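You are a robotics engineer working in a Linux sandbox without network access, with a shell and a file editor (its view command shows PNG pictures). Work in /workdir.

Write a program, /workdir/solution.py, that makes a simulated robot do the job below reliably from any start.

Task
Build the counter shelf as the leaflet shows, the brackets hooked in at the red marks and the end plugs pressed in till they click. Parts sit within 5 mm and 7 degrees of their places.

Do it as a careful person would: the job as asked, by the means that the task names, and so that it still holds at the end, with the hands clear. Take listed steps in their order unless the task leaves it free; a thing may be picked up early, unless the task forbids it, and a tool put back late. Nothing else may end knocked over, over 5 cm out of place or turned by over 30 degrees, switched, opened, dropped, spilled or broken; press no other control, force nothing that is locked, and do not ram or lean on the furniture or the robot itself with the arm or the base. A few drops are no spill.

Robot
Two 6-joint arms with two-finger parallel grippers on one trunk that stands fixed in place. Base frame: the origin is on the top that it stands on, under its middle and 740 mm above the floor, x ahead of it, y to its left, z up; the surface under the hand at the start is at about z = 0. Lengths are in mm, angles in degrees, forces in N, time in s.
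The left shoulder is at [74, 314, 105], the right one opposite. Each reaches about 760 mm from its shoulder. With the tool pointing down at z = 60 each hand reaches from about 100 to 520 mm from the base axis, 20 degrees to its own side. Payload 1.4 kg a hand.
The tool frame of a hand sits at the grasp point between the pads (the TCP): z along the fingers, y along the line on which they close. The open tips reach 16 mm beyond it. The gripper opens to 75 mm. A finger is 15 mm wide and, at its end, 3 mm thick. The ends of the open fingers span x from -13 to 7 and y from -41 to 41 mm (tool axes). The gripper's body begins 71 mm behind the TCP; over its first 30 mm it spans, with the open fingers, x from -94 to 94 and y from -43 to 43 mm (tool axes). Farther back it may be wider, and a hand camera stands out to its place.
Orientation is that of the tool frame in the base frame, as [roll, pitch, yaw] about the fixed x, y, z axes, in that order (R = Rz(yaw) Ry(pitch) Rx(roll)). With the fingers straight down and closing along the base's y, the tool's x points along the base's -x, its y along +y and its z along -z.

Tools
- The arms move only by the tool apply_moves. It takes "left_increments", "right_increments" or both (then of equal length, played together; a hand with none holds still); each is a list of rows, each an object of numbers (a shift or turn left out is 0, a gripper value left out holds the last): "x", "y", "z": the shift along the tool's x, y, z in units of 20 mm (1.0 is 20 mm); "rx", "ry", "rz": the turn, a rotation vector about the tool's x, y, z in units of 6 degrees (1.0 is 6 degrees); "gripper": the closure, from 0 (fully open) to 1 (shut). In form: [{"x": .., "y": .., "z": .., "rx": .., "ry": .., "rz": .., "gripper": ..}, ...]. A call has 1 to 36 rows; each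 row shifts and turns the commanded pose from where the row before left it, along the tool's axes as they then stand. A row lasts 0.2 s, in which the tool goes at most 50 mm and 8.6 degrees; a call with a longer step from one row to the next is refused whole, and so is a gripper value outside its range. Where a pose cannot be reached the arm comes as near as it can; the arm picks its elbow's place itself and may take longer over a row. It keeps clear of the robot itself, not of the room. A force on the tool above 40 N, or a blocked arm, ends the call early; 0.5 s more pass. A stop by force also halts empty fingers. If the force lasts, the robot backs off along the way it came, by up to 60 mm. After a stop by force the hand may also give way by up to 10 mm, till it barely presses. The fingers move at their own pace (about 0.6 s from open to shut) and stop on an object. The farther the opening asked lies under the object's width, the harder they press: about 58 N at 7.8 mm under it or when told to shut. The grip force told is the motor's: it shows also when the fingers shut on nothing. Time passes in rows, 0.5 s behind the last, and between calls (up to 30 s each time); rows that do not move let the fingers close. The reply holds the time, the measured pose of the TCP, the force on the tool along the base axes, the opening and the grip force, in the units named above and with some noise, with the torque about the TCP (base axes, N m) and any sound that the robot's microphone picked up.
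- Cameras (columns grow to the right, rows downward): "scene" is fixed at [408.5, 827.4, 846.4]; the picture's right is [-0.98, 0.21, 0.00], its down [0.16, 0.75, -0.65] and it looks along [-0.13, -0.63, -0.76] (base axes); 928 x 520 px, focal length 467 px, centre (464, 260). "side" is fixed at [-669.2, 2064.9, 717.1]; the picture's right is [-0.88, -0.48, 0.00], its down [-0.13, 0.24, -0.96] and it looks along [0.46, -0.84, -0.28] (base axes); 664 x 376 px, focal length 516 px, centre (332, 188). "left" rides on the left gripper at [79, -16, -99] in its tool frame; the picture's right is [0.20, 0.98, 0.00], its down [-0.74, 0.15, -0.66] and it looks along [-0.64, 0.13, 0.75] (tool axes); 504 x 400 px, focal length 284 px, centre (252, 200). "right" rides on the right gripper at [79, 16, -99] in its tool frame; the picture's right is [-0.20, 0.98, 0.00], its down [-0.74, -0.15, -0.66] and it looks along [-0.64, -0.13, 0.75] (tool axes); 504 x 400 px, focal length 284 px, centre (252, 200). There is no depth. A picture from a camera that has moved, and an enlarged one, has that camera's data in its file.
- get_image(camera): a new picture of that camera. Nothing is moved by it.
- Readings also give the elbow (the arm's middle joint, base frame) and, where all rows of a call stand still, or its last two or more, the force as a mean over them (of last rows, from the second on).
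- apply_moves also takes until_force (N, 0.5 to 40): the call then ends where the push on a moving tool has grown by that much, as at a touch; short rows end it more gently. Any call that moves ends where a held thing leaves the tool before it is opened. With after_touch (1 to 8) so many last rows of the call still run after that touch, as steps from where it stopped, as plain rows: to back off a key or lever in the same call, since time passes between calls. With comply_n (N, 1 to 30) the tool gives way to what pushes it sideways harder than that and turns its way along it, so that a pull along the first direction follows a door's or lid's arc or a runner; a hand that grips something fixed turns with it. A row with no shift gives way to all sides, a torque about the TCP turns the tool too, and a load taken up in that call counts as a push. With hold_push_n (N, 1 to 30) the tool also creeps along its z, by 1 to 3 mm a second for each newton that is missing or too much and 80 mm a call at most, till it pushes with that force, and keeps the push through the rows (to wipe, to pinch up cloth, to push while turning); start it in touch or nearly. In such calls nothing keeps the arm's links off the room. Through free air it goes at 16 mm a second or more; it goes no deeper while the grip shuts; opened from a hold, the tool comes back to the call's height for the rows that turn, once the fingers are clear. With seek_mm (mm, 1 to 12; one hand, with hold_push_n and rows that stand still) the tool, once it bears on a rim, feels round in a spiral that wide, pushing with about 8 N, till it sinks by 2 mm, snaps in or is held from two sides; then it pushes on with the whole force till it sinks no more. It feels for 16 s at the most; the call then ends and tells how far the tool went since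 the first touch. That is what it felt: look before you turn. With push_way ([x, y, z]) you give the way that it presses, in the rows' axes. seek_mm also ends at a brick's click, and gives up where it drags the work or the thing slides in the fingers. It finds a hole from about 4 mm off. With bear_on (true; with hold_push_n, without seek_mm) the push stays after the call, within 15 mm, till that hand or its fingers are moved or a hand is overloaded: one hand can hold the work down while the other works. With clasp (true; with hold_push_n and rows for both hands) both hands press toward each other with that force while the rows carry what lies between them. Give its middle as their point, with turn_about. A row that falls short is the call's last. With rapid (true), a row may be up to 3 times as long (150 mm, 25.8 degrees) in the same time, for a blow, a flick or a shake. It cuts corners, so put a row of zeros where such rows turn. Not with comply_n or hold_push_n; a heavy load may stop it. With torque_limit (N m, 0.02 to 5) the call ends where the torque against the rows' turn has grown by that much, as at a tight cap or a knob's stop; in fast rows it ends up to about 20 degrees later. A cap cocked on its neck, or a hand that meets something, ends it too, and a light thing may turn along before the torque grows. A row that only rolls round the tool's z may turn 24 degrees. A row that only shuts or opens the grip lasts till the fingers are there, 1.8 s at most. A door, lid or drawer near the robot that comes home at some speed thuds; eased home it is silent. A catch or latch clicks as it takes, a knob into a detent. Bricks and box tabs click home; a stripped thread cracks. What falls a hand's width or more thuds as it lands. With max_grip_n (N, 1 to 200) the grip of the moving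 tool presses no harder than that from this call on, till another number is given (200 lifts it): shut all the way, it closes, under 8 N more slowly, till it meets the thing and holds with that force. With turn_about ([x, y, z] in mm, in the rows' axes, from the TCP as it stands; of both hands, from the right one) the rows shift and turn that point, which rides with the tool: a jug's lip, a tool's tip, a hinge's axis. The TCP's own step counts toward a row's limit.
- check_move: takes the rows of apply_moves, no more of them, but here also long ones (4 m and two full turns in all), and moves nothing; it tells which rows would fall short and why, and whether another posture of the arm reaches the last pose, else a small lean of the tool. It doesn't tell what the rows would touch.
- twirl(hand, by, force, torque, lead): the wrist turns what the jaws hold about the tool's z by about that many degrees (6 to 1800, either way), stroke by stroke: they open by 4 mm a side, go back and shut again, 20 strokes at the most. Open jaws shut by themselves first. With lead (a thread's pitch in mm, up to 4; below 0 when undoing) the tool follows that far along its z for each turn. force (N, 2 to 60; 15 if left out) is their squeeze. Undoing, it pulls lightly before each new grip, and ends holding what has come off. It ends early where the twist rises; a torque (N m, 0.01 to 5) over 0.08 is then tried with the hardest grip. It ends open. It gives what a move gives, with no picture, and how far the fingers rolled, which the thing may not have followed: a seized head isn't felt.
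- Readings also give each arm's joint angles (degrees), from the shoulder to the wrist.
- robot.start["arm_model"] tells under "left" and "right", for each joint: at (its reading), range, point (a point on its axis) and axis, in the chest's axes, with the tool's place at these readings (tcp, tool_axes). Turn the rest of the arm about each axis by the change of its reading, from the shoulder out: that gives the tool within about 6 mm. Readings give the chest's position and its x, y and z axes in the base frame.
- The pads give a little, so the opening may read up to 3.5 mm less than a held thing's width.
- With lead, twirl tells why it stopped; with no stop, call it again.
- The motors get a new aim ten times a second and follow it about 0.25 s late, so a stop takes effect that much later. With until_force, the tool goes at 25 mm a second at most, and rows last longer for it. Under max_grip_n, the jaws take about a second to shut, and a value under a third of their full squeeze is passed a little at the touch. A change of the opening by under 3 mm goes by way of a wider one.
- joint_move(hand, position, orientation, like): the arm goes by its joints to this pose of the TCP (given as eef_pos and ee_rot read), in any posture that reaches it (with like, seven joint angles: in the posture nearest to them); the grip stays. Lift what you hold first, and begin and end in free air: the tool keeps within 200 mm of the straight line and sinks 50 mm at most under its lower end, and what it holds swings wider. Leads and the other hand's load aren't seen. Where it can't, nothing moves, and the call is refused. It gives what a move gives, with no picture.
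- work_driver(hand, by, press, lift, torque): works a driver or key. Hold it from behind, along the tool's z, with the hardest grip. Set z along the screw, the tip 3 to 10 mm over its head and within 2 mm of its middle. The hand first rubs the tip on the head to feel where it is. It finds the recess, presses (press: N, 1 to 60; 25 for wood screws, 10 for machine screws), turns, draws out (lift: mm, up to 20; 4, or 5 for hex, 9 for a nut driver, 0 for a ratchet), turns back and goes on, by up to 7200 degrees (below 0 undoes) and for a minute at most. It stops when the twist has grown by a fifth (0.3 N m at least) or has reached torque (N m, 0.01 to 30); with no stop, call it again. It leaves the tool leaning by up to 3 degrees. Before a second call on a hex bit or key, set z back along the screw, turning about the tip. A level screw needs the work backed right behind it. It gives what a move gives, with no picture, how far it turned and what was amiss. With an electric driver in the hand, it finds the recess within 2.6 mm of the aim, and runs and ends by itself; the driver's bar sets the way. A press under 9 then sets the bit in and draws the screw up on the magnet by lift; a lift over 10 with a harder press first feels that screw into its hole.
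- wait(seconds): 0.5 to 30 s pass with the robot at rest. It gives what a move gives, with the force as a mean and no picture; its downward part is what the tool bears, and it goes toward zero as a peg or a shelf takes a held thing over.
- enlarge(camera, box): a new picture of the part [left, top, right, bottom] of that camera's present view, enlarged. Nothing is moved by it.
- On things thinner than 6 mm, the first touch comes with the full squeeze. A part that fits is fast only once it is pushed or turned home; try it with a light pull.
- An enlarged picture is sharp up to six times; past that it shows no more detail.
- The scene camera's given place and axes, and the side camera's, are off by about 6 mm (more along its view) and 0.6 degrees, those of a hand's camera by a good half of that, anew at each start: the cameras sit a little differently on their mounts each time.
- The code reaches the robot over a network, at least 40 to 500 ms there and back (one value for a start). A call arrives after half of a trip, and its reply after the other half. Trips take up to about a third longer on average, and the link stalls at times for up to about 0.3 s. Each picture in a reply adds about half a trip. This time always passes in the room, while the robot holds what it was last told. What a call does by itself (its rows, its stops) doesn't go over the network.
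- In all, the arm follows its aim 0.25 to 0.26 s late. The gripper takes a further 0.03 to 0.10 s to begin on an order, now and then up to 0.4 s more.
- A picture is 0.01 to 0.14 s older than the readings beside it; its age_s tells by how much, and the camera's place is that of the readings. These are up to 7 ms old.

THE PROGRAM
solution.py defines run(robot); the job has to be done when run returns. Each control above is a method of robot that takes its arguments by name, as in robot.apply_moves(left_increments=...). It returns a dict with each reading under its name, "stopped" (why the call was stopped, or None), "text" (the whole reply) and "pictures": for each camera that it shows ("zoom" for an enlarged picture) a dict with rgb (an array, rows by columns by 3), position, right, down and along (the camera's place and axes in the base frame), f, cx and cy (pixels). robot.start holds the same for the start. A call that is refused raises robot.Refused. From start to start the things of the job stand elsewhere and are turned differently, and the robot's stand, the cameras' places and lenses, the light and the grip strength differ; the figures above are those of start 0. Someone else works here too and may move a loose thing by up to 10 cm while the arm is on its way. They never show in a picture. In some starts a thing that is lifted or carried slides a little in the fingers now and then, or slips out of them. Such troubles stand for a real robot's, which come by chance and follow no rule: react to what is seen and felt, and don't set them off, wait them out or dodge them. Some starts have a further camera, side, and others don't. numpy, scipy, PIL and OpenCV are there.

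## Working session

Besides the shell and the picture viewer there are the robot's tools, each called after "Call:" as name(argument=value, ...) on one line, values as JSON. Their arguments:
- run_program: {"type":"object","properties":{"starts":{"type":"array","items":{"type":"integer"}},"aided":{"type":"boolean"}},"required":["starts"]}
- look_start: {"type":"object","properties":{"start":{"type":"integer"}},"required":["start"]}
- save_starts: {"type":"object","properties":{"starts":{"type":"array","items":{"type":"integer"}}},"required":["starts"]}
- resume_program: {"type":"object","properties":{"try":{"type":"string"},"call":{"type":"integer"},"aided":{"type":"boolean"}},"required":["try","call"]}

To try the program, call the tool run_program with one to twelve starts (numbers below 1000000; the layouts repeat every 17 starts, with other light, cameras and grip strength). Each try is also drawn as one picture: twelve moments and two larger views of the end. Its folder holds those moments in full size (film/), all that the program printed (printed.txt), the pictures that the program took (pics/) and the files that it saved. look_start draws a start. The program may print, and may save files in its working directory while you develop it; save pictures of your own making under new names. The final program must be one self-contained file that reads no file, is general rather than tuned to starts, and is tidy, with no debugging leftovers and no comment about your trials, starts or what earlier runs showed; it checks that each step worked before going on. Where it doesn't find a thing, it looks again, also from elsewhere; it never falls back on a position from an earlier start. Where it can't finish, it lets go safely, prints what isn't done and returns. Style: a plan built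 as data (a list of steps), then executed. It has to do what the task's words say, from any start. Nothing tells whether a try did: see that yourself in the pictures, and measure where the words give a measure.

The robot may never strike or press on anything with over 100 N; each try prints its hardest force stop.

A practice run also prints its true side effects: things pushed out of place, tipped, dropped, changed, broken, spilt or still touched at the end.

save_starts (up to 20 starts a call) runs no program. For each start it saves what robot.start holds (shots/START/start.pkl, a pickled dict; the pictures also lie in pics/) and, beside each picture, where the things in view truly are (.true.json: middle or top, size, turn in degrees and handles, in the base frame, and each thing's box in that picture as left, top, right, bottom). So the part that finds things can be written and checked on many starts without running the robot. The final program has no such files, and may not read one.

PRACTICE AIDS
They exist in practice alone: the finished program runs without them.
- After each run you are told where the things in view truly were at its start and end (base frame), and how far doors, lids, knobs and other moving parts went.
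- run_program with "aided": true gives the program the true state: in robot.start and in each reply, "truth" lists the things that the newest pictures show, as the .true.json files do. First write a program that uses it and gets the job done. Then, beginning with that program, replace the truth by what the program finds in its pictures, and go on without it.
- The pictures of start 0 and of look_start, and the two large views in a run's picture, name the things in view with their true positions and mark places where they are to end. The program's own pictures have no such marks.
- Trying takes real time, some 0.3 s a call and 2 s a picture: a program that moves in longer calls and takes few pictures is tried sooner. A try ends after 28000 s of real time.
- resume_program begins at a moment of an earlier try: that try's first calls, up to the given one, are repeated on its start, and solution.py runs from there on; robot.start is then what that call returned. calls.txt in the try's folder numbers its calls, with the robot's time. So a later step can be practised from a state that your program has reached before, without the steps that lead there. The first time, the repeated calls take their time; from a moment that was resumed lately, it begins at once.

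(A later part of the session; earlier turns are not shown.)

```bash
cd /workdir; cat src/g_xsurvey.py
```

```text
# ---------------------------------------------------------------------------
# Finding things: many placings of a shape are tried against several pictures
# ---------------------------------------------------------------------------

# count: how many there are; reach: the mm by which a first guess may be off; tries: how many guesses that takes;
# proof: the share of its edges that must show; probes: points of it that are grey; zone: for the large things, the
# least and the most of x, y and yaw
Stock = collections.namedtuple("Stock", "count reach tries proof probes zone", defaults=[None, None])
STOCK = {"left tray": Stock(1, 12, 12000, 0.45, grid(0, (-140, 140), 8), ((230, 100, -125), (500, 700, -55))),
         "right tray": Stock(1, 12, 12000, 0.45, grid(0, (-140, 140), 8), ((230, -650, -125), (500, -50, -55))),
         "plinth": Stock(1, 9, 25000, 0.48, grid((-SOCKET_X, SOCKET_X), SOCKET_Y, 45), ((120, -220, 0), (400, 320, 360))),
         "upright": Stock(2, 8, 30000, 0.55), "board": Stock(2, 10, 30000, 0.55), "rail": Stock(2, 8, 10000, 0.55),
         "bracket": Stock(4, 7, 30000, 0.56), "plug": Stock(2, 4, 40000, 0.64)}


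def holders(kind, tray):
    """Where a tray's holders would keep the parts of a kind."""
    s = 1 if tray == "left tray" else -1
    return {"upright": [shift(78 * s, -140, 28) @ turn(x=-90)],
            "board": [pose((-83 * s, 0, 56), rot(120 * unit((-1, s, -s))))],
            "rail": [shift(-25 * s, 20, 18) @ turn(z=90)],
            "bracket": [shift(25 * s, y, 56) for y in (-20, 135)]}.get(kind, [])


@functools.cache
def loaded(tray):
    """The shape of a tray with the two large parts in it."""
    pieces, marks = [piece for piece in SHAPES[tray].pieces if piece[0][:, 2].max() < 16], []
    for kind in ("upright", "board"):
        (T,) = holders(kind, tray)
        pieces += [(apply(T, corners), *rest) for corners, *rest in SHAPES[kind].pieces]
        marks += [(apply(T, outline), T[:3, :3] @ normal, colour) for outline, normal, colour in SHAPES[kind].marks if colour]
    return Shape(pieces, marks)


@functools.cache
def rests(kind):
    """The poses in which a part can lie on a level surface, its middle over the origin."""
    shape, found = SHAPES[kind], [np.eye(4)] * (kind != "board")
    hull, middle = ConvexHull(shape.corners), shape.skin.mean(0)
    for plane in np.unique(hull.equations.round(3), axis=0):
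        foot = middle - (plane[:3] @ middle + plane[3] + 0.2) * plane[:3]
        if (hull.equations[:, :3] @ foot + hull.equations[:, 3]).max() < 0 and norm(foot - middle) < 30:
            if all(T[2, :3] @ plane[:3] > -0.99 for T in found):
                found.append(inv(frame((0, 0, 0), -plane[:3], (0.3, 1, 0.2))))
    return [shift(*-apply(T, shape.centre)[:2], -apply(T, shape.corners)[:, 2].min()) @ T for T in found]


def bulk(shape):
    """Points all over a shape and within it."""
    return np.vstack([shell(shape), 0.55 * shell(shape) + np.r_[0.45 * shape.centre, 0]])


def spun(T, twists, centre):
    """Poses turned about a point of theirs and shifted."""
    R, pivot = Rotation.from_rotvec(np.radians(twists[:, 3:])).as_matrix(), T[:, :3, :3] @ centre + T[:, :3, 3]
    result = T.copy()
    result[:, :3, :3] = R @ T[:, :3, :3]
    result[:, :3, 3] = pivot + twists[:, :3] - result[:, :3, :3] @ centre
    return result


def settled(shape, T, bodies):
    """Lets a shape come to rest on some bodies from each of many poses: it rocks till its middle gets no lower."""
    cell, middles, R = 3, T[:, :3, :3] @ shape.centre + T[:, :3, 3], np.float32(T[:, :3, :3])
    low, high = (np.percentile(middles[:, :2], share, axis=0) + margin for share, margin in ((1, -shape.radius), (99, shape.radius)))
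    ranges = [np.arange(a, b, cell) for a, b in zip(low, high)]
    ground, eye = np.dstack(np.meshgrid(*ranges, [0], indexing="ij")).reshape(-1, 3), np.array([300, 0, 1e6])
    blockers = screens(bodies)
    relief = np.concatenate([norm(part - eye) - first_hit(eye, part, blockers) for part in np.array_split(ground, 20)])
    relief = np.float32(relief.reshape(len(ranges[0]), -1))
    points = np.float32(np.vstack([shape.corners, shape.point[::len(shape.point) // 40], shape.skin[:int(shape.radius)]]) - shape.centre)
    levers = np.array([norm(np.cross(points, axis)).mean() for axis in np.eye(3)])
    heights, places = np.full(len(T), np.inf), np.float32((middles[:, :2, None] - low[:, None]) / cell + 0.5)
    for size in np.r_[0, np.geomspace(0.25, 0.006, 40)] * shape.radius:
        tries = R @ np.float32(Rotation.from_rotvec(size / levers * RANDOM.standard_normal((len(T), 3))).as_matrix())
        p = (tries.reshape(-1, 3) @ points.T).reshape(len(T), 3, -1)
        at = (p[:, :2] / cell + places).astype(np.int32)
        height = (relief.ravel().take(at[:, 0] * relief.shape[1] + at[:, 1], mode="clip") - p[:, 2]).max(1)
        R[height < heights], heights = tries[height < heights], np.minimum(height, heights)
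    T = np.tile(np.eye(4), (len(T), 1, 1))
    T[:, :3, :3] = Rotation.from_matrix(R).as_matrix()
    T[:, :3, 3] = np.c_[middles[:, :2], heights] - T[:, :3, :3] @ shape.centre
    return T


class Shot:
    """A view that is kept, with the robot as it stood in it."""

    STEP, FAR = 4, 3000

    def __init__(self, view, robot):
        self.view, self.noted = view, []
        self.robot = [Body(b.name, b.shape, inv(view.camera.pose) @ b.pose, view.camera) for b in robot]
        columns, rows = np.meshgrid(*(np.arange(0, n, self.STEP) + self.STEP / 2 - 0.5 for n in view.size))
        self.rays = np.dstack([(np.dstack([columns, rows]) - view.centre) / view.f, np.ones(rows.shape)])
        self.depth = np.full(rows.shape, self.FAR, np.float32)

    def shadow(self, body):
        """The depth at which a body stands in each part of the picture."""
        C, depth = self.view.camera.pose, np.full_like(self.depth, self.FAR)
        for corners, planes in zip((p[0] for p in body.shape.pieces), solids([body])):
            pixels, depths = self.view.project(apply(body.pose, corners))
            if depths.max() > 1:
                (left, top), (right, bottom) = np.clip([pixels.min(0) / self.STEP, pixels.max(0) / self.STEP + 1], 0, 999).astype(int)
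                rays, part = self.rays[top:bottom, left:right], depth[top:bottom, left:right]
                own = planes @ C
                slope = np.tensordot(own[:, :3], rays, (1, 2)) + 1e-9
                at = -own[:, 3, None, None] / slope
                enters, leaves = np.where(slope < 0, at, -np.inf).max(0), np.where(slope > 0, at, np.inf).min(0)
                part[:] = np.where((enters < leaves) & (enters > 0), np.minimum(part, enters), part)
        return depth

    def screen(self, things):
        """Takes note of what is known to stand in the picture."""
        for body in [b for b in self.robot + things if b not in self.noted]:
            self.depth = np.minimum(self.depth, self.shadow(body))
            if body.name not in ("link", "finger"):
                self.view.claim(Outline(self.view, body, screens(self.robot + things), 9000))
            self.noted.append(body)

    def locate(self, p, slack):
        """For points in the camera's frame (3 x ...): their places in the picture's maps, and which of them show."""
        view, z = self.view, np.maximum(p[2], 1)
        u, v = ((p[k] * (view.f / z) + np.float32(view.centre[k] + 0.5)).astype(np.int32) for k in (0, 1))
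        shown = (u >= 2) & (u < view.size[0] - 2) & (v >= 2) & (v < view.size[1] - 2)
        shown &= z < self.depth.ravel().take(v // self.STEP * self.depth.shape[1] + u // self.STEP, mode="clip") + slack
        return v * view.size[0] + u, shown

    def tint(self, points, colour):
        """How well points agree with a colour, and which of them show."""
        at, shown = self.locate(apply(inv(self.view.camera.pose), points).T, 6)
        return self.view.colour[colour].ravel().take(at, mode="clip") / 255, shown

    def rate(self, shape, T, count, reach):
        """For each pose of a shape: how much of it shows, and how much of that lies on edges and has its colour."""
        view, f4 = self.view, np.float32
        M = (inv(view.camera.pose) @ T).astype(f4)
        R, t = M[:, :3, :3].transpose(1, 0, 2), M[:, :3, 3].T[:, :, None]
        eye = -(R * t).sum(0)
        long = np.nonzero(shape.length > min(8, 1.5 * reach))[0]
        k = long[np.linspace(0, len(long) - 1, count).astype(int)]
        p, way = R @ shape.point[k].T.astype(f4) + t, R @ shape.way[k].T.astype(f4)
        front1, front2 = (eye @ n[k].T.astype(f4) > (n * shape.point)[k].sum(1).astype(f4) for n in (shape.n1, shape.n2))
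        du, dv = (way[j] - p[j] / np.maximum(p[2], 1) * way[2] for j in (0, 1))
        layer = (np.arctan2(du, -dv) * f4(BINS / np.pi) + f4(BINS + 0.5)).astype(np.int32) % BINS
        at, shown = self.locate(p, 3 + reach)
        shown &= view.claimed.ravel().take(at, mode="clip") == 0
        scale = view.f / np.maximum(M[:, 2, 3:], 60)
        weight = np.where(front1 & front2, f4(0.45), front1 | front2) * shown * np.minimum(np.hypot(du, dv), 1)
        distance = view.distance.ravel().take(layer * view.size.prod() + at, mode="clip") / (3 + 2 * reach * scale)
        near = (weight / (1 + distance * distance)).sum(1)
        k = slice(count // 2)
        at, shown = self.locate(R @ shape.skin[k].T.astype(f4) + t, 3 + reach)
        shown &= eye @ shape.skin_normal[k].T.astype(f4) > (shape.skin_normal * shape.skin)[k].sum(1).astype(f4)
        tint = shown * np.where(shape.skin_colour[k] == RED, f4(3), f4(1))
        hue = (view.colour.ravel().take(shape.skin_colour[k] * view.size.prod() + at, mode="clip") * tint).sum(1) / 255
        worth = np.minimum(scale[:, 0] * shape.radius / 25, 1) / count
        return worth * weight.sum(1), worth * near * (0.25 + 0.75 * (hue + 0.7) / (tint.sum(1) + 1))


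def rating(shots, shape, T, count, reach):
    """By how much poses of a shape agree with the shots, beyond chance."""
    shown, agreed = np.zeros((2, len(T)))
    middles = T[:, :3, :3] @ shape.centre + T[:, :3, 3]
    for shot in shots:
        pixels, depth = shot.view.project(middles)
        index = np.nonzero(shot.view.shows(pixels, -0.5 * shape.radius * shot.view.f / np.maximum(depth, 100)[:, None]))[0]
        for part in np.array_split(index, 1 + len(index) * count // 100000) if len(index) else ():
            more = shot.rate(shape, T[part], count, reach)
            shown[part], agreed[part] = shown[part] + more[0], agreed[part] + more[1]
    return (agreed - (0.2 + 0.014 * reach) * shown) / (shown + 0.4) ** 0.7


def distinct(shape, T, scores, apart, count, crowd):
    """The best poses that differ by some mm, with no more than a crowd of them in one spot."""
    order = np.argsort(-scores)[:12000]
    ends = np.vstack([shape.centre, shape.centre + np.diag(np.ptp(shape.corners, axis=0)) / 2])
    marks = (T[order, :3, :3] @ ends.T + T[order, :3, 3:]).transpose(2, 1, 0).astype(np.float32)
    room, kept = np.full(len(order), crowd), []
    while (room > 0).any() and len(kept) < count:
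        kept.append((room > 0).argmax())
        away = abs(marks - marks[:, :, kept[-1], None]).max(1)
        room -= (away[0] < 12 + 0.2 * shape.radius) + crowd * (away.max(0) <= apart)
    return order[kept]


@functools.cache
def likenesses(shape):
    """The turns of a shape that leave it looking much the same."""
    middle = shape.skin.mean(0)
    axes = np.linalg.eigh(np.cov(shape.skin.T))[1] if shape.radius > 30 else np.eye(3)
    size = np.ptp(shape.corners @ axes, axis=0)
    turns = [R for R in Rotation.create_group("O").as_matrix() if np.trace(R) < 2.9 and (abs(R) @ size / size).max() < 1.4]
    return np.array([pose(middle, axes @ R @ axes.T) @ shift(*-middle) for R in turns])


def search(shots, shape, T, reach, merit, wobble, spots=18):
    """The best placings of a shape and their scores. The most promising of many poses climb, from coarse to fine."""
    points, count, size = 36, 260, np.ptp(shape.corners, axis=0)
    T = T[distinct(shape, T, rating(shots, shape, T, points, reach) + merit(T, reach), reach, count, count // spots)]
    while reach > 0.8:
        spread = 0.55 * reach * np.r_[1, 1, wobble, np.degrees(np.r_[wobble, wobble, 1] / shape.radius)]
        twists = spread * RANDOM.standard_normal((len(T), 7000 // count, 6))
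        twists[:, :6], points, reach = 0, min(points + 12, 110), 0.75 * reach
        twists[:, 1:6, :3] = RANDOM.normal(0, 0.12 * size.max(), (len(T), 5, 1)) * T[:, None, :3, size.argmax()]
        tries = spun(np.repeat(T, twists.shape[1], 0), twists.reshape(-1, 6), shape.centre)
        best = np.argsort(-rating(shots, shape, tries, points, reach).reshape(len(T), -1))[:, :4]
        mean = spun(T, np.take_along_axis(twists, best[..., None], 1).mean(1), shape.centre)
        T = np.stack([mean, tries[best[:, 0] + twists.shape[1] * np.arange(len(T))]], 1).reshape(-1, 4, 4)
        scores = rating(shots, shape, T, points, reach) + merit(T, reach)
        better = scores.reshape(-1, 2).argmax(1) + np.arange(0, len(T), 2)
        count = max(50, int(0.7 * count))
        best = better[distinct(shape, T[better], scores[better], reach, count, max(5, count // spots))]
        T, scores = T[best], scores[best]
        leaders = distinct(shape, T, scores, 1, 8, 1)
        if reach > 1.5 and wobble > 0.3:
            T = np.vstack([T, *(T[leaders[:2 + 20 // len(likenesses(shape))], None] @ likenesses(shape))])
    return T[leaders], scores[leaders]


class Survey:
    """Looks around with all cameras till every thing is found; lost ones are sought first where they last were."""

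    def __init__(self, world):
        self.world, self.lost, self.shots, self.hunches, self.checked = world, world.lost, [], [], []
        self.points = grid(range(60, 631, 30), range(-720, 781, 30), 20)
        self.covered, self.round = np.zeros(len(self.points)), 0

    def missing(self):
        return [kind for kind, stock in STOCK.items() if len(self.world.find(kind)) < stock.count]

    def likelihood(self, points, kinds):
        """How likely it is that a missing thing of these kinds lies at each of some points. A tray brings half the kit."""
        def around(middle, x, y):
            return np.exp(-0.5 * (((points - middle)[:, :2] / (x, y)) ** 4).sum(1))

        world = self.world
        zones = [np.array(STOCK[kind].zone)[:, :2] for kind in kinds if STOCK[kind].zone]
        value = 0.01 + sum(2 * around((*zone.mean(0), 0), *np.ptp(zone, axis=0) / 2.5) for zone in zones)
        trays = [b.middle for b in world.things if b.name in TRAYS]
        for tray in trays:
            own = collections.Counter(b.name for b in world.things if norm(b.origin - tray) <= norm(b.origin - trays).min())
            lacking = any(own[kind] < STOCK[kind].count / 2 for kind in kinds if not STOCK[kind].zone)
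            value += around(tray - (15, 0, 0), 260, 200) * (1 if lacking and not self.lost else 0.08)
        for b in [b for b in self.lost if b.name in kinds]:
< truncated lines 247-346 >
...een(self.world.things)
        count = (6 if kind != "plinth" else 12) * stock.tries
        if stock.zone:
            places, rest = RANDOM.uniform(*stock.zone, (count, 3)), np.zeros(count, int)
            yaws, places[:, 2] = places[:, 2].copy(), 0
            spin = Rotation.from_euler("z", yaws[:, None], degrees=True)
            odds = np.prod([self.tinted(places + spin.apply(probe), GREY) ** 2 for probe in stock.probes], 0)
        else:
            odds = self.likelihood(self.points, [kind]) * (self.covered > 0)
            if spots is None:
                places = RANDOM.choice(self.points, count, p=odds / odds.sum()) + RANDOM.uniform(-15, 15, (count, 3))
            else:
                places = RANDOM.choice(spots, stock.tries) + RANDOM.normal(0, 0.25 * shape.radius, (stock.tries, 3))
            count = len(places)
            yaws, places[:, 2] = RANDOM.uniform(0, 360, count), self.levels(places)
            rest = RANDOM.integers(len(poses), size=count) * ((kind != "plug") | (RANDOM.random(count) < 0.4))
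            odds = self.tinted(places + (poses[:, :3, :3] @ shape.centre + poses[:, :3, 3])[rest], shape.skin_colour[0]) ** 5
            odds *= 1 + 6 * self.bareness(places)
        k = np.argsort(RANDOM.exponential(size=count) / odds)[:stock.tries]
        T = spun(poses[rest[k]], np.column_stack([places[k], np.zeros((len(k), 2)), yaws[k]]), shape.centre)
        return np.vstack([T, self.tumbled(kind, T[:6000])]) if not stock.zone and (self.lost or self.round > 3) else T

    def tumbled(self, kind, T):
        """Poses in which a part may have fallen to rest on other things, around some others. A long one keeps its heading."""
        shape, world, count = SHAPES[kind], self.world, len(T)
        middles, T = T[:, :3, :3] @ shape.centre + T[:, :3, 3], T.copy()
        T[::2] = spun(T[::2], RANDOM.normal(0, (0, 0, 0, 60, 60, 60), (len(T[::2]), 6)), shape.centre)
        anchors = [b.anchor for b in self.lost if b.name == kind and b.anchor is not None and shape.radius > 100]
        for k, anchor in enumerate(anchors):
            own = slice(k, 2 * count // 3, len(anchors))
            along = anchor[:3, np.ptp(shape.corners, axis=0).argmax()]
            rolls = np.outer(RANDOM.uniform(-180, 180, len(T[own])), np.r_[0, 0, 0, along])
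            T[own] = spun(spun(np.tile(anchor, (len(rolls), 1, 1)), rolls, shape.centre), RANDOM.normal(0, (0, 0, 0, 0, 0, 18), rolls.shape), shape.centre)
            middles[own] = RANDOM.normal(apply(anchor, shape.centre), 50, (len(rolls), 3))
        T[:, :3, 3] = middles - T[:, :3, :3] @ shape.centre
        around = [world.plates, world.room, *world.things]
        low = [b for b in around if apply(b.pose, b.shape.corners)[:, 2].min() < 60]
        return settled(shape, T, around) if low == around else np.vstack([settled(shape, T[::2], around), settled(shape, T[1::2], low)])

    def oddness(self, kind, middles):
        """How far some places are, from 0 to 1, from where the missing parts of a kind can have got to since they fell."""
        anchors = [b.anchor for b in self.lost if b.name == kind]
        if len(anchors) < STOCK[kind].count - len(self.world.find(kind)) or any(anchor is None for anchor in anchors):
            return np.zeros(len(middles))
        away = np.min([norm((middles - apply(anchor, SHAPES[kind].centre))[:, :2]) for anchor in anchors], 0)
        return np.clip((away - 110 - 0.3 * SHAPES[kind].radius) / 120, 0, 1)

    def bear_out(self, bodies, shots, wide=False):
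        for shot in shots:
            self.world.belief.fit(shot.view, bodies, self.world.things + shot.robot, tries=1500, count=2, wide=wide)

    def views(self, body):
        """Each view with what may hide a thing in it."""
        return [(shot.view, screens([b for b in self.world.things if b is not body] + shot.robot)) for shot in self.shots]

    def face_up(self, rail):
        """Turns a rail over if its pegs show on the other side of the bar."""
        over = rail.pose @ FLIPS["rail"][1]
        bar, votes = solids([rail])[:1], []
        ground = solids([self.world.table, *(b for b in self.world.things if b.name in FIXTURES)])
        for T in (rail.pose, over):
            pegs, vote = apply(T, grid((-PEG_X, PEG_X), (-1, 1), (-3, -5))), 0
            for shot in self.shots:
                eye, (tint, shown) = shot.view.camera.pose[:3, 3], shot.tint(pegs, GREEN)
                apart = ~hidden(eye, 2 * pegs - eye, (bar - (0, 0, 0, 1.5), np.array([[*rail.middle, 130]])))
                vote += (tint - 0.4) @ (shown & apart)
            sunk = -clearance(np.c_[pegs, np.zeros(len(pegs))][None], np.eye(4), ground)[0]
            votes.append(vote + 0.5 * T[2, 2] - len(self.shots) * np.clip(sunk - 2, 0, 3))
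        note("pegs", np.array(votes))
        if votes[1] > votes[0]:
            rail.pose = over

    def find_tray(self, kind):
        """Looks for a loaded tray in the newest shot, whose camera may still be well off."""
        world, shot = self.world, self.shots[-1]
        wobble = 0.1 if shot.view.camera is world.camera else 0.6
        found = search([shot], loaded(kind), self.guesses(kind), STOCK[kind].reach, lambda T, reach: 0, wobble)
        for T, score in list(zip(*found))[:2]:
            start = world.belief.snapshot()
            bodies = [world.add(kind, level(*T[:2, 3], 0, heading(T)), (15, 15, 0.3, 0.1, 0.1, 2.5))]
            for part in ("upright", "board"):
                bodies.append(world.add(part, holders(part, kind)[0], (1, 0.4), bodies[0]))
            self.bear_out(bodies, [shot])
            verdicts = [self.verdict(b, [shot]) for b in bodies]
            note("tray", kind, bodies[0].middle, heading(T), score, np.array(verdicts))
            if all(good for _, good in verdicts[1:]) and np.mean([v[0] for v in verdicts]) > 0.5:
                self.bear_out(bodies, self.shots[-2::-1], wide=True)
                for body in bodies[1:]:
                    world.belief.attach(body, None)
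                return
            for body in bodies:
                world.remove(body)
            world.belief.restore(start)

    def find_leaflet(self):
        """It stands between the trays, just before the wall. Its print is too easily taken for edges to tell about the cameras."""
        world = self.world
        for body in world.find("leaflet"):
            world.remove(body)
        x, y, _ = np.mean([b.middle for b in world.things if b.name in TRAYS], 0)
        leaflet = world.add("leaflet", level(x + 130, y, 0, -90), (8, 8, 0.3, 0.1, 0.1, 1.5))
        start = world.belief.snapshot()
        self.bear_out([leaflet], self.shots)
        fitted = leaflet.pose
        world.belief.restore(start)
        leaflet.pose = fitted
        note("leaflet", leaflet.middle, heading(leaflet.pose), *self.verdict(leaflet, self.shots))
        world.set_wall()

    def candidates(self, kind):
        """Poses in which a missing thing seems to lie. For the small parts the best spots are searched again."""
        world, stock, shape = self.world, STOCK[kind], SHAPES[kind]
        earlier = np.reshape([b.pose for b in self.lost if b.name == kind], (-1, 4, 4))
        stowed = np.reshape([b.pose @ H for b in world.things if b.name in TRAYS for H in holders(kind, b.name)], (-1, 4, 4))

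        def merit(T, reach):
            """A thing mostly stands upright on something; a patch of its colour amid bare table speaks for it."""
            middles = T[:, :3, :3] @ shape.centre + T[:, :3, 3]
            room = clearance(bulk(shape), T, solids([world.table, *world.things]), 10.0) if len(T) < 1000 else 0
            there = (abs(T[:, None] - earlier)[:, :, :3].max(3).max(2) < 4).any(1)
            return ((0.12 + 0.07 * self.bareness(middles)) * self.tinted(middles, shape.pieces[0][1]) + 0.04 * (T[:, 2, 2] > 0.9)
                    - 0.03 * np.maximum(0, abs(room) - 1 - 0.5 * reach) * ~there - 0.15 * self.oddness(kind, middles))

        T, scores = search(self.shots, shape, np.vstack([self.guesses(kind), earlier, stowed]), stock.reach, merit, 0.1 if stock.zone else 0.6)
        if kind in ("bracket", "plug"):
            best = T[:stock.count - len(world.find(kind)) + 1]
            more = self.guesses(kind, best[:, :3, :3] @ shape.centre + best[:, :3, 3])
            more = search(self.shots, shape, more, 0.7 * stock.reach, merit, 0.6, len(best) + 1)
            T, scores = np.vstack([T, more[0]]), np.r_[scores, more[1]]
        vacant = [H for H in stowed if all(norm(b.middle - apply(H, shape.centre)) > 30 for b in world.find(kind))]
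        return [T[k] for k in distinct(shape, T, scores, 3, stock.count + 6, 3) if scores[k] > 0.16] + vacant

    def place(self, kind, T):
        """Adds a thing, fitted to the shots. One that seems to rest on the table is taken to."""
        shape, spread = SHAPES[kind], (1.5, 2)
        up = max((rest[2, :3] for rest in rests(kind)), key=lambda up: up @ T[2, :3])
        flat = nudged(T, np.r_[0, 0, 0, np.degrees(np.cross(T[:3, :3] @ up, (0, 0, 1)))], apply(T, shape.centre))
        height = apply(flat, shape.corners)[:, 2].min()
        if STOCK[kind].zone or (up @ T[2, :3] > 0.985 and height < 4.5):
            T, spread = shift(z=-height) @ flat, (3, 3, 0.3, 0.1, 0.1, 1) if STOCK[kind].zone else (1.5, 1.5, 0.5, 0.7, 0.7, 2)
        body = self.world.add(kind, T, spread)
        self.bear_out([body], self.shots)
        if kind == "rail":
            self.face_up(body)
        if kind == "board":
            body.pose = body.pose @ turned_over(body, FLIPS[kind], self.views(body))[0]
            self.world.belief.loosen(body, (1.5, 0.7), keep=0)
            self.bear_out([body], self.shots[-3:])
        return body

    def adopt(self, body):
        """Takes a thing that was found for the nearest one of its kind that was lost."""
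        for lost in sorted((b for b in self.lost if b.name == body.name), key=lambda b: norm(b.middle - body.middle))[:1]:
            body.anchor, body.origin = lost.anchor, lost.origin
            self.lost.remove(lost)

    def trial(self, kind, T):
        """How well a thing at a pose is borne out and how likely it is there, from how many places, and the thing as fitted."""
        world = self.world
        start, body = world.belief.snapshot(), self.place(kind, T)
        share, good = self.verdict(body, self.shots)
        if kind == "board":
            borne, shown = tally(body, self.views(body))
            note("tally", share, borne, shown)
            share = min(share, 0.4 + 2 * borne / (shown + 40))
        world.remove(body)
        world.belief.restore(start)
        share *= 1 - 0.25 * (clearance(shell(body.shape), body.pose, solids([world.table, *world.things]))[0] > 4.5)
        errors = sum(b.name == kind and abs(b.pose - body.pose)[:3].max(0) @ (9, 9, 9, 1) < 10 for b in world.errors)
        share -= 0.2 * self.oddness(kind, body.middle[None])[0] + 0.05 * min(errors, 3)
        note("try", kind, body.middle, body.pose[2, :3], heading(body.pose, 1), share, good)
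        return share, good, body

    def rivals(self, body):
        """Other poses in which a thing would look much the same."""
        shape = body.shape
        yield from body.pose @ likenesses(shape) if body.name in ("bracket", "upright") else ()
        for side in (-1, 1) if shape.radius > 100 and body.name != "plinth" else ():
            slides = shifts(np.outer(side * np.arange(20, 100), np.eye(3)[np.ptp(shape.corners, axis=0).argmax()]))
            T = body.pose @ np.vstack([slides @ flip for flip in FLIPS.get(body.name, [np.eye(4)])])
            yield T[rating(self.shots, shape, T, 300, 2).argmax()]
        for rest in rests(body.name) if body.name in ("bracket", "plug") else ():
            places = RANDOM.normal(body.middle, 2 + 0.05 * shape.radius, (1500, 3))
            twists = np.c_[places[:, :2], self.levels(places), 0 * places[:, :2], RANDOM.uniform(0, 360, 1500)]
            T = spun(np.tile(rest, (1500, 1, 1)), twists, shape.centre)
            yield T[rating(self.shots, shape, T, 70, 1.5).argmax()]

    def find(self, kind):
        """Adds the things of a kind that two shots bear out; a doubtful one is kept as a hunch."""
        world, stock, spots = self.world, STOCK[kind], []
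        trials = sorted((self.trial(kind, T) for T in self.candidates(kind)), key=lambda trial: -trial[0])
        for share, _, body in list(trials):
            if len(spots) <= stock.count - len(world.find(kind)) and all(norm(body.middle - spot) > 20 for spot in spots):
                spots.append(body.middle)
                trials += [self.trial(kind, T) for T in self.rivals(body)] if 0.36 < share < 0.8 else []
        taken, floors = [], solids([b for b in world.things if b.name in FIXTURES[:3]])
        floors[..., 3] -= 20 * (floors[..., 2] < -0.9)
        for share, good, body in sorted(trials, key=lambda trial: -trial[0]):
            others = np.vstack([floors, solids([b for b in world.things + taken if b.name not in FIXTURES])])
            if kind in self.missing() and clearance(bulk(body.shape), body.pose, others)[0] > -3 - 0.4 * self.round:
                if share > stock.proof * (1 - 0.015 * self.round) + 0.025 * max(0, 5 - self.round) * bool(self.lost) and good > 1:
                    self.adopt(self.place(kind, body.pose))
                elif share > 0.7 * stock.proof:
                    taken.append(body)
                    checks = sum(norm(body.middle - middle) < 15 for middle in self.checked)
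                    self.hunches.append((share / stock.proof - 0.25 * checks, kind, body.middle))

    def complete(self, rounds=10):
        """Gives whether all things are found."""
        world = self.world
        try:
            for self.round in range(rounds):
                for look in (self.look_from_afar, self.look_from_near):
                    look()
                    for kind in TRAYS if not world.find("leaflet") else ():
                        if kind in self.missing():
                            self.find_tray(kind)
                if (not world.find("leaflet") or (self.round == 2 and not world.find("plinth"))) and not set(TRAYS) & set(self.missing()):
                    self.find_leaflet()
                for promise, _, middle in sorted((h for h in self.hunches if h[1] in self.missing()), key=lambda h: -h[0])[:2]:
                    if promise > 0.7 + 0.2 * (self.round < 4):
                        self.check(middle)
                if self.round >= (1 if self.lost else 2) and world.find("leaflet"):
                    self.hunches = []
                    for kind in self.missing():
                        self.find(kind)
                    if not self.missing():
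                        break
        finally:
            for shot in list(self.shots):
                self.discard(shot)
            world.belief.cov[:len(world.first_doubt), :len(world.first_doubt)] += 0.02 * world.first_doubt
        return not self.missing()
```

```bash
cd /workdir; sed -n 246,348p src/g_xsurvey.py; cat /tmp/t35_1.txt; sed -n '500,720p' runs/033_start130/log.txt | grep -v "mv \|carry" | cut -c1-150 | awk '!/try upright/ || $NF>=2' | tail -75
```

```text
        for b in [b for b in self.lost if b.name in kinds]:
            value += around(b.middle, 110, 110) + 2 * around(b.middle if b.anchor is None else apply(b.anchor, b.centre), 110, 110)
        return value * (world.room.shape.depth(points) > 0 if world.find("leaflet") else 1)

    def worth(self):
        """What a look at each point of the table is worth now."""
        return self.likelihood(self.points, self.missing()) * (0.02 + np.exp(-1.5 * self.covered))

    def shoot(self, eye, spot=None, width=None):
        world = self.world
        view = world.view(eye, spot, width)
        for body in [b for b in world.things if b.name not in FIXTURES and b.parent is None]:
            world.belief.loosen(body, (0.35, 0.15))
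        world.digest(eye, view, wide=True)
        if eye is not world:
            view.camera = Body(eye.name, parent=eye.camera)
            world.belief.loosen(view.camera, (0.1, 0.02))
            world.belief.attach(view.camera, None)
        self.covered += view.sight(self.points, screens(world.scenery(eye)))
        self.shots.append(Shot(view, [b for b in world.scenery(eye) if b not in world.things]))
        alike = [shot for shot in self.shots if (shot.view.camera is world.camera) == (eye is world)]
        if len(alike) > (4 if eye is world else 11):
            self.discard(alike[0])

    def discard(self, shot):
        self.shots.remove(shot)
        if shot.view.camera is not self.world.camera:
            self.world.belief.forget(shot.view.camera)

    def look_from_afar(self):
        """Enlarges the part of the scene camera's view that is worth most."""
        world, points = self.world, self.points
        worth = self.worth() * (world.lens.sight(points, screens(world.scenery(world))) > 0)
        spot = max(points[np.argsort(-worth)[:200:4]], key=lambda point: worth @ (norm(points - point) < 220))
        self.shoot(world, spot, 400)

    def send_camera(self, points, worth):
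        """Brings the camera of a free hand to where it sees most of some points. Gives that arm, or None."""
        choices = [c for arm in self.world.arms if not arm.held for c in self.world.lookouts(arm, points, worth)]
        choices = sorted((c for c in choices if c[0] > 0), key=lambda c: -c[0])
        return next((arm for _, arm, q in choices if self.world.send_to(arm, [q])), None)

    def look_from_near(self):
        arm = self.send_camera(self.points, self.worth())
        if arm:
            self.shoot(arm)

    def check(self, middle):
        """Looks closely at a spot where a thing seems to lie."""
        world, points = self.world, middle + grid((-12, 12), (-12, 12), 12)
        self.checked.append(middle)
        arm = self.send_camera(points, np.ones(4))
        if arm:
            self.shoot(arm, middle, 250)
        if world.lens.sight(points, screens(world.scenery(world))).all():
            self.shoot(world, middle, 300)

    def verdict(self, body, shots):
        """How well the shots bear a thing out, with and without the edges of known things, and from how many places."""
        results = []
        for fresh in (True, False):
            outlines = [Outline(shot.view, body, screens(self.world.things + shot.robot), fresh=fresh) for shot in shots]
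            outlines = [o for o in outlines if o.weight.sum() > 2]
            for outline in outlines:
                outline.collect(5)
            outlines = sorted(outlines, key=lambda o: support([o]))[len(outlines) // 4:]
            results.append((support(outlines), len({tuple(o.view.camera.pose[:3, 3] // 30) for o in outlines if support([o]) > 0.45})))
        return min(results)

    def levels(self, points):
        """The height of the surface that bears a thing at each of some points."""
        heights = np.zeros(len(points))
        for body in self.world.things:
            corners = apply(body.pose, body.shape.pieces[0][0])
            if np.ptp(corners[:, 2]) < 25 and body.shape.radius > 150 and body.name != "upright":
                top = corners[:, 2].max()
                inside = (solids([body])[0] @ (np.c_[points[:, :2], points[:, :2] * 0] + (0, 0, top - 4, 1)).T).max(0) < 0
                heights[inside & ((top < 25) | (RANDOM.random(len(points)) < 0.4))] = top
        return heights

    def tinted(self, points, colour):
        """How far the shots agree that points have a colour."""
        tint = shown = 0
        for shot in self.shots:
            value, shows = shot.tint(points, colour)
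            tint, shown = tint + value * shows, shown + shows
        return (tint + 0.1) / (shown + 0.5)

    def bareness(self, points):
        """How far some points have bare wood around them, from 0 to 1."""
        ground = grid(range(0, 700, 10), range(-800, 900, 10), 0)
        ground[:, 2] = self.levels(ground)
        wood = cv2.blur(self.tinted(ground, WOOD).reshape(70, -1), (9, 9))
        rows, columns = np.clip((points[:, :2] + (5, 805)) // 10, 0, (69, 169)).astype(int).T
        return np.clip((wood[rows, columns] - 0.18) / 0.25, 0, 1)

    def guesses(self, kind, spots=None):
        """Poses in which a thing may lie, anywhere or around some spots, drawn where the shots show its colour."""
        stock, shape, poses = STOCK[kind], SHAPES[kind], np.array(rests(kind))
        for shot in self.shots:
            shot.screen(self.world.things)
        count = (6 if kind != "plinth" else 12) * stock.tries
        if stock.zone:
1 True [221, 73, 95] [236, -35, 179] [314, 37, -88]
  586 c334   pic88 scene 0.1s lef0.7 upr0.5 boa0.7 pli0.6 rai0.9 bra0.7 plu0.8
  599 c337   pic89 right 0.7s rig0.6 boa0.9 pli0.8 rai0.8 bra0.9 bra0.6 bra0.4 plu1.0
  602 c340   pic90 right 0.5s rig0.7 boa0.9 pli0.9 rai0.8 bra0.9 bra0.9 plu0.9
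  602 c341   pic91 scene 0.4s upr0.6 rig0.6 pli0.9 rai0.5 bra0.7 bra0.6
  602 c341 try upright [395.7 -300.6 23.9] [-0.6 -0.8 0.0] 83.62 0.82 4
  602 c341 SURVEY rounds 3 missing [] cpu 19.91
  615 c343 [395.7 -300.7 23.8] inf inf []
  615 c343 [395.7 -300.7 23.8] inf inf []
  615 c343 [395.7 -300.7 23.8] inf inf []
  615 c343 drag right [0.2 -0.1 -1.0] [395.7 -300.7 23.8] [0.2 2.2 -3.3] [-29.5 20.6 0.0]
  620 c347   pic92 right 0.4s rig0.9 boa0.8 pli0.7 rai0.9 bra0.9 bra0.8 plu0.9 *upr0.8
  629 c351 low [0.7 -6.5 0.2 -1.6 -0.2 -0.3] [-0.6 1.2 0.2]
  633 c353 rub [10.0 -11.4 8.2 -3.3 -3.1 -0.3] [0.6 0.3 -0.3]
  636 c355 FAILED <prog.Body object at 0x7f34086baa50>
  636 c355    why Lost ['upright'] ['fit_part', 'fetch']
  641 c359   pic93 scene 0.7s *lef0.7 boa0.8 *rig0.6 *pli0.7 rai0.4 bra0.6 bra0.6 rai0.9 bra0.7 plu1.0 plu0.8 *pli0.7 *pli0.7 *pli0.7
  641 c360   pic94 left 0.0s  MISS left tray MISS right tray MISS plinth
  641 c361   pic95 right 0.0s  MISS left tray MISS right tray MISS plinth
  641 c361 ===== right upright 4
  641 c362   pic96 scene 0.2s upr0.5 rig0.6 pli0.8 rai0.6 bra0.8 bra0.6 plu0.6
  647 c365   pic97 right 0.6s rig0.7 boa0.9 pli0.7 rai0.7 bra0.9 bra0.9 bra0.5 plu0.7
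  647 c366   pic98 scene 0.2s upr0.5 rig0.6 pli0.8 rai0.6 bra0.7 bra0.6 plu0.8
  650 c369   pic99 right 0.6s rig0.7 boa0.9 pli0.8 rai0.8 bra0.9 bra0.7 plu0.7
  650 c369 try upright [395.2 -301.5 25.3] [-0.5 -0.9 0.0] 83.38 0.68 3
  650 c369 try upright [398.2 -301.2 24.4] [0.5 -0.9 0.0] 83.65 0.69 2
  650 c369 try upright [396.4 -301.2 24.1] [-0.5 0.9 -0.0] -96.63 0.68 3
  650 c369 try upright [395.5 -301.0 23.9] [0.5 0.9 0.0] -96.39 0.76 2
  650 c369 try upright [395.8 -298.3 22.9] [-0.9 0.5 -0.0] 83.52 0.47 2
  650 c369 try upright [395.7 -299.3 24.2] [0.9 -0.5 -0.0] -96.75 0.38 2
  650 c369 try upright [373.4 -298.5 24.3] [-0.5 -0.9 -0.0] 83.72 0.66 2
  650 c369 try upright [414.7 -303.0 24.2] [-0.5 -0.9 0.0] 83.49 0.55 2
  650 c369 try upright [390.3 -300.1 23.8] [0.5 -0.8 -0.0] 83.57 0.58 3
  650 c369 SURVEY rounds 2 missing [] cpu 10.08
  663 c371 [395.5 -301.1 23.8] 4.35 2.51 ['left', 'right']
  663 c371 leg left [5.9 0.0 79.0] [-1.0 0.0 0.2] [0.2 0.0 1.0] 20.00 0.63 7.00 0.00
  675 c376   pic100 left 0.2s rig0.8 boa0.9 pli0.8 rai0.8 bra0.8 bra0.7 *upr0.8
  675 c376 pre [-3.5 4.1 33.4 -0.8 -0.7 0.2]
  680 c379   pic101 left 0.3s rig0.8 boa0.9 pli0.9 rai0.7 bra0.8 bra0.7 *upr0.7 *upr0.7 *upr0.7
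  680 c379 pre [-1.0 -0.4 -0.6 2.1 0.1 -0.2]
  685 c381 at [-0.4 -3.0 -4.6 0.4 -0.2 -0.2]
  688 c383 at [1.0 -1.9 -4.7 0.1 0.1 0.1]
  692 c385 at [-1.8 3.5 -5.4 1.1 0.1 -0.3]
  693 c386 gap 19.80 20.00
  696 c388 lift [0.3 3.5 2.6 0.1 0.6 0.1]
  696 c389   pic102 left 0.5s rig0.6 bra1.0 *upr0.7 *upr0.7 *upr0.7 *upr0.7
  696 c389 slid [3.9 0.0 -2.0 -0.1 0.4 -0.2]
  696 c389 leg right [0.0 -5.6 202.1] [0.0 0.9 -0.3] [0.0 -0.3 -0.9] 26.20 0.62 18.00 0.00
  711 c395   pic103 left 0.4s upr0.7 rig0.5 boa0.7 pli0.7 *upr0.8
  711 c395 slid [1.0 -0.2 -0.6 0.2 0.5 1.8]
  714 c397 offer [2.0 1.4 1.2 -0.6 -0.3 0.2]
  721 c401   pic104 right 0.6s lef0.6 upr0.6 boa0.8 pli0.7 MISS upright
  721 c401 FAILED <prog.Body object at 0x7f34086b9150>
  721 c401    why Lost ['upright'] ['fit_part', 'fetch', 'take', 'hand_over', 'reach_for']
  730 c405   pic105 scene 0.8s *lef0.7 upr0.5 boa0.8 *pli0.6 rai0.9 bra0.7 plu0.8 MISS right tray
  730 c406   pic106 left 0.2s upr0.6 *rig0.6 boa0.8 *pli0.7 upr0.8 MISS left tray
  730 c407   pic107 right 0.0s  MISS left tray MISS right tray MISS plinth
  730 c407 ===== right upright 5
  730 c407 [201.7 -7.4 304.2] 2.14 0.00 ['left', 'right']
  730 c407 leg left [10.4 -0.2 78.4] [-1.0 -0.0 0.2] [0.2 0.0 1.0] 20.30 1.00 18.00 0.00
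  730 c407 leg right [0.0 -5.9 219.0] [0.0 1.0 0.2] [0.0 0.2 -1.0] 26.20 0.54 18.00 0.00
  734 c410   pic108 left 0.6s rig0.8 boa0.6 rai0.8 bra0.8 *upr0.7 *upr0.7 *upr0.7 *upr0.5
  734 c410 slid [-0.1 0.0 -0.1 -0.1 0.1 0.0]
  737 c412 offer [3.3 0.8 -1.6 0.3 0.4 0.2]
  744 c415   pic109 right 0.5s lef1.0 rig0.5 pli0.7 MISS upright
  744 c415 FAILED <prog.Body object at 0x7f34086b9150>
  744 c415    why Lost ['upright'] ['fit_part', 'fetch', 'take', 'hand_over', 'reach_for']
  754 c419   pic110 scene 0.4s *lef0.7 upr0.5 boa0.8 *rig0.5 boa0.5 *pli0.6 bra0.5 rai0.9 bra0.7 plu0.8
  754 c420   pic111 left 0.2s *rig0.8 boa0.6 rai0.9 bra0.8 upr0.7 MISS left tray MISS plinth
  754 c421   pic112 right 0.0s  MISS left tray MISS right tray MISS plinth
  754 c421 ===== right upright 6
  754 c421 [235.5 -116.8 212.9] 2.61 0.00 ['left', 'right']
  754 c421 leg left [10.2 -0.2 78.0] [-1.0 -0.0 0.2] [0.2 0.0 1.0] 20.30 1.00 18.00 0.00
  754 c421 leg right [0.0 -5.2 223.0] [0.0 0.9 -0.5] [0.0 -0.5 -0.9] 26.20 0.50 18.00 0.00
  758 c424   pic113 left 0.4s upr1.0 *upr0.6 *upr0.6 *upr0.6 *upr0.6
  758 c424 slid [0.3 0.0 0.1 -0.0 0.1 -0.0]
```

```bash
cd /workdir; cat src/b_shapes.py; cat dev/h.py; cat /tmp/t35_1.txt
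```

```text
# ---------------------------------------------------------------------------
# Shapes: unions of convex pieces, with their edges and colours
# ---------------------------------------------------------------------------

GREY, WOOD, RED, GREEN = range(4)
PLANES = 10
SPACING = 1.5


def box(x, y, z):
    """A box from its three ranges; a single number is a half width."""
    return np.array(list(itertools.product(*[(-r, r) if np.isscalar(r) else r for r in (x, y, z)])), float)


def layers(*levels):
    """The convex piece through rectangles (x, y, height)."""
    return np.vstack([box(x, y, (z, z))[::2] for x, y, z in levels])


def prism(x, outline):
    """The convex piece with this outline in y and z, over a range of x."""
    return np.array([(a, y, z) for a in x for y, z in outline], float)


def ring(x, y, z, radius, corners=8):
    a = (np.arange(corners) + 0.5) * 2 * np.pi / corners
    return np.column_stack([x + radius * np.cos(a), y + radius * np.sin(a), np.full(corners, z)])


def patch(x, y, z):
    """The outline of a rectangle; one of its three ranges is (v, v)."""
    corners = np.unique(box(x, y, z), axis=0)
    return corners[[0, 1, 3, 2]]


def bounding_planes(hull):
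    """The faces of a convex piece, and further planes that touch it along its sharpest edges."""
    faces = hull.equations
    a, b = np.repeat(faces, 3, 0), faces[hull.neighbors.ravel()]
    blunt = (a + b) / norm((a + b)[:, :3])[:, None]
    planes = np.vstack([faces, blunt[np.argsort((a * b)[:, :3].sum(1))]])
    first = np.sort(np.unique(planes.round(4) + 0.0, axis=0, return_index=True)[1])
    return planes[first[:PLANES]]


class Shape:
    """pieces: (corners, colour, bevel); marks: (outline, normal, colour inside or None)."""

    def __init__(self, pieces, marks=(), creased=True):
        self.pieces, self.marks, self.creased = pieces, marks, creased
        self.corners = np.vstack([p[0] for p in pieces])
        self.centre = (self.corners.min(0) + self.corners.max(0)) / 2
        self.radius = norm(self.corners - self.centre).max()
        hulls = [ConvexHull(p[0]) for p in pieces]
        self.planes = np.array([bounding_planes(hull) for hull in hulls])
        self.balls = np.array([[*p[0].mean(0), norm(p[0] - p[0].mean(0)).max()] for p in pieces])
        self._sample_edges(pieces, hulls, marks)
        self._sample_faces(pieces, hulls, marks)

    def depth(self, points):
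        """How far the points lie outside; never more than the true distance."""
        return (points @ self.planes[:, :, :3].transpose(0, 2, 1) + self.planes[:, None, :, 3]).max(2).min(0)

    def _sample_edges(self, pieces, hulls, marks):
        edges = []
        for (corners, _, bevel), hull in zip(pieces, hulls):
            for face, others in enumerate(hull.neighbors):
                for corner, other in enumerate(others):
                    n1, n2 = hull.equations[[face, other], :3]
                    if face < other and n1 @ n2 < 0.999:
                        a, b = corners[np.delete(hull.simplices[face], corner)]
                        edges.append((a, b, n1, n2, bevel, False))
        for outline, normal, _ in marks:
            edges += [(a, b, unit(normal), unit(normal), 0, True) for a, b in zip(outline, np.roll(outline, 1, 0))]
        rows = []
        for number, (a, b, n1, n2, bevel, marked) in enumerate(edges):
            length = norm(b - a)
            count = max(1, int((length - 2 * bevel) / SPACING))
            at = (bevel + (np.arange(count) + 0.5) / count * (length - 2 * bevel)) / length
            same = [*unit(b - a), *n1, *n2, bevel, marked, number, length]
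            rows.append(np.column_stack([a + at[:, None] * (b - a), np.tile(same, (count, 1))]))
        rows = np.vstack(rows)
        point, way, n1 = rows[:, :3], rows[:, 3:6], rows[:, 6:9]
        inside = sum(self.depth(point + 0.12 * (np.cos(a) * n1 + np.sin(a) * np.cross(way, n1))) < 0
                     for a in (np.arange(24) + 0.5) * np.pi / 12)
        rows = rows[(rows[:, 13] > 0) | ((inside != 12) & (inside < 23))]
        self.point, self.way, self.n1, self.n2 = (rows[:, k:k + 3] for k in (0, 3, 6, 9))
        self.bevel, self.edge, self.length = rows[:, 12], rows[:, 14].astype(int), rows[:, 15]

    def _sample_faces(self, pieces, hulls, marks):
        random = np.random.default_rng(0)
        rows = []
        for (corners, colour, _), hull in zip(pieces, hulls):
            a, b, c = corners[hull.simplices].transpose(1, 0, 2)
            area = norm(np.cross(b - a, c - a))
            count = int(np.clip(hull.area / 12, 20, 500))
            face = random.choice(len(area), count, p=area / area.sum())
            mix = random.dirichlet((1.5, 1.5, 1.5), count)
            point = np.einsum("ij,ijk->ik", mix, corners[hull.simplices[face]])
            rows.append(np.column_stack([point, hull.equations[face, :3], np.full(count, colour)]))
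        rows = np.vstack(rows)
        rows = rows[self.depth(rows[:, :3] + 0.3 * rows[:, 3:6]) > 0]
        for outline, _, colour in marks:
            if colour is not None:
                rows[((rows[:, :3] > outline.min(0) - 0.3) & (rows[:, :3] < outline.max(0) + 0.3)).all(1), 6] = colour
        rows = rows[random.permutation(len(rows))]
        self.skin, self.skin_normal, self.skin_colour = rows[:, :3], rows[:, 3:6], rows[:, 6].astype(int)


# dev harness: builds prog from src, logs to log.txt, saves overlays and checkpoints
import os
os.environ['OMP_NUM_THREADS']='1'
import sys,json,pickle,time,glob,traceback,types
prog=types.ModuleType('prog');sys.modules['prog']=prog
for _f in sorted(glob.glob('/workdir/src/[a-y]_*.py')): exec(compile(open(_f).read(),_f,'exec'),prog.__dict__)
globals().update({k:v for k,v in prog.__dict__.items() if not k.startswith('__')})
cv2.setNumThreads(1)
_l=open('/workdir/dev/lib.py').read();exec(_l[_l.index('np.set_print'):])
START=int(os.getcwd().split('start')[-1]) if 'start' in os.getcwd() else 0
LOG=open('log.txt','a',buffering=1);TXT=open('text.txt','a',buffering=1);TRU=open('truth.txt','a',buffering=1);ST=dict(calls=0,clock=0,pic=0,cpu=time.process_time())
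def fmt(w):
    if isinstance(w,(float,np.floating)): return f'{w:.2f}'
    if isinstance(w,np.ndarray): return '['+' '.join(f'{v:.1f}' for v in w.ravel())+']'
    return str(w)
def note(*w): print(f"{ST['clock']:5.0f} c{ST['calls']}",*map(fmt,w),file=LOG)
prog.note=note
class Proxy:
    def __init__(s,r): s.r=r;s.start=r.start;s.Refused=r.Refused;s.last=r.start
    def __getattr__(s,n):
        def f(**k):
            if ST['clock']>ST.get('cap',2300): raise TimeoutError('cap')
            ST['calls']+=1;r=getattr(s.r,n)(**k);ST['clock']=r.get('clock',ST['clock']);s.last=r
            print(ST['calls'],n,r['text'].replace('\n',' | '),file=TXT)
            if 'out of reach' in r['text'] or (n=='check_move' and 'short' in r['text'] and not globals().get('re')): note('REACH',n,[l[:200] for l in r['text'].split('\n') if 'reach' in l or 'short' in l])
            if 'truth' in r: print(ST['calls'],json.dumps([(t['name'],t.get('centre'),t.get('yaw'),t.get('tilt')) for t in r['truth']]),file=TRU)
            if r.get('stopped'): note('STOPPED',n,r['stopped'])
            for ln in r['text'].split('\n'):
                if any(w in ln.lower() for w in('click','thud','sound','crack')): note('SOUND',ln[:150])
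            return r
        return f
_fit=Belief.fit;SEEN=[]
def fit(self,view,bodies,*a,**k):
    o=_fit(self,view,bodies,*a,**k);SEEN.extend(o);return o
Belief.fit=fit
def overlay(view,outl,tag=''):
    ST['pic']+=1;im=draw(view,outl);os.makedirs('o',exist_ok=True)
    cv2.imwrite(f"o/{ST['pic']:03}r.jpg",view.rgb[:,:,::-1].astype(np.uint8),[1,96]);pickle.dump(dict(f=view.f,c=view.centre,C=view.camera.pose,b=[(o.body.name,o.body.pose) for o in outl]),open(f"o/{ST['pic']:03}.pkl",'wb'))
    cv2.putText(im,f"{ST['pic']} {view.camera.name} {tag}",(4,14),0,.5,(255,255,0),1);cv2.imwrite(f"o/{ST['pic']:03}.jpg",im[:,:,::-1],[1,90])
_dig=World.digest
def digest(self,eye,view,wanted=(),*a,**k):
    SEEN.clear();t=time.process_time();seen=_dig(self,eye,view,wanted,*a,**k);overlay(view,SEEN)
    note(f"  pic{ST['pic']}",view.camera.name,f'{time.process_time()-t:.1f}s',' '.join(f"{'*' if o.body in wanted else ''}{o.body.name[:3]}{support([o]):.1f}" for o in SEEN),*['MISS '+b.name for b in wanted if b not in seen])
    return seen
World.digest=digest
_play=World.play;REC=[]
def play(self,aims,**k):
    try: _play(self,aims,**k)
    finally:
        for a,x in aims.items():
            REC.append((ST['calls'],a.name,a.held and a.held.name,bool(k.get('rapid')),x[-1],a.motors,a.force,a.held and a.held.local))
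            note('    mv',a.name[0],len(x),'lag',a.motors-x[-1],'F',a.force)
World.play=play
NAMED={**{('S',k):v for k,v in SHAPES.items()},**{('F',k):v for k,v in FINGERS.items()},('P',0):PALM};IDS={id(v):k for k,v in NAMED.items()}
def save(name,*state):
    class P(pickle.Pickler):
        def persistent_id(s,o): return ('R',0) if isinstance(o,Proxy) else IDS.get(id(o))
    P(open(f'ck_{name}.pkl','wb')).dump((dict(ST),state));note('CHECKPOINT',name,'cpu',time.process_time()-ST['cpu'])
def restore(path,robot):
    class U(pickle.Unpickler):
        def persistent_load(s,k): return robot if k==('R',0) else NAMED[k]
    st,state=U(open(path,'rb')).load();st.pop('cpu');ST.update(st);return state
_step=prog.do_step
def do_step(W,step,built):
    save(PLAN.index(step),W,built);return _step(W,step,built)
prog.do_step=do_step
_rec=prog.recover
def recover(W,*a,**k):
    e=sys.exc_info()[1]
    if e: note('   why',type(e).__name__,[getattr(x,'name','') for x in e.args],[f.name for f in traceback.extract_tb(e.__traceback__)][1:])
    return _rec(W,*a,**k)
prog.recover=recover
def compare(W):
    tb=truth_bodies(json.load(open(f'/workdir/shots/truth{START%17}.json')));out=[]
    for b in W.things:
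        o=min([t for t in tb if t.name==b.name] or [b],key=lambda t:norm(t.middle-b.middle))
        out.append(f"{b.name[:3]}{norm(o.middle-b.middle):.0f}/{min(norm(rotvec(inv(o.pose@turn(z=a))@b.pose)) for a in (PARTS[b.name].turns if b.name in PARTS else (0,))):.0f}")
    note('COMPARE',*out)
_comp=Survey.complete
def complete(S,*a,**k):
    t=time.process_time();first=not S.world.things;r=_comp(S,*a,**k);note('SURVEY rounds',S.round+1,'missing',S.missing(),'cpu',time.process_time()-t)
    if first: compare(S.world)
    return r
Survey.complete=complete
def resume(robot,path):
    W,built=restore(path,robot)
    try: all(do_step(W,s,built) for s in PLAN if s.name not in built)
    finally: recover(W,clear=PARTS)
def main(robot): prog.run(robot)
def run(robot):
    try: main(Proxy(robot))
    except Exception: note(traceback.format_exc())
    import resource
    pickle.dump(REC,open('rec.pkl','wb'));note('END cpu',time.process_time()-ST['cpu'],'MB',resource.getrusage(0).ru_maxrss//1024)
1 True [221, 73, 95] [236, -35, 179] [314, 37, -88]
5 True [254, 92, 78] [218, 80, 16] [315, 23, -91]
```

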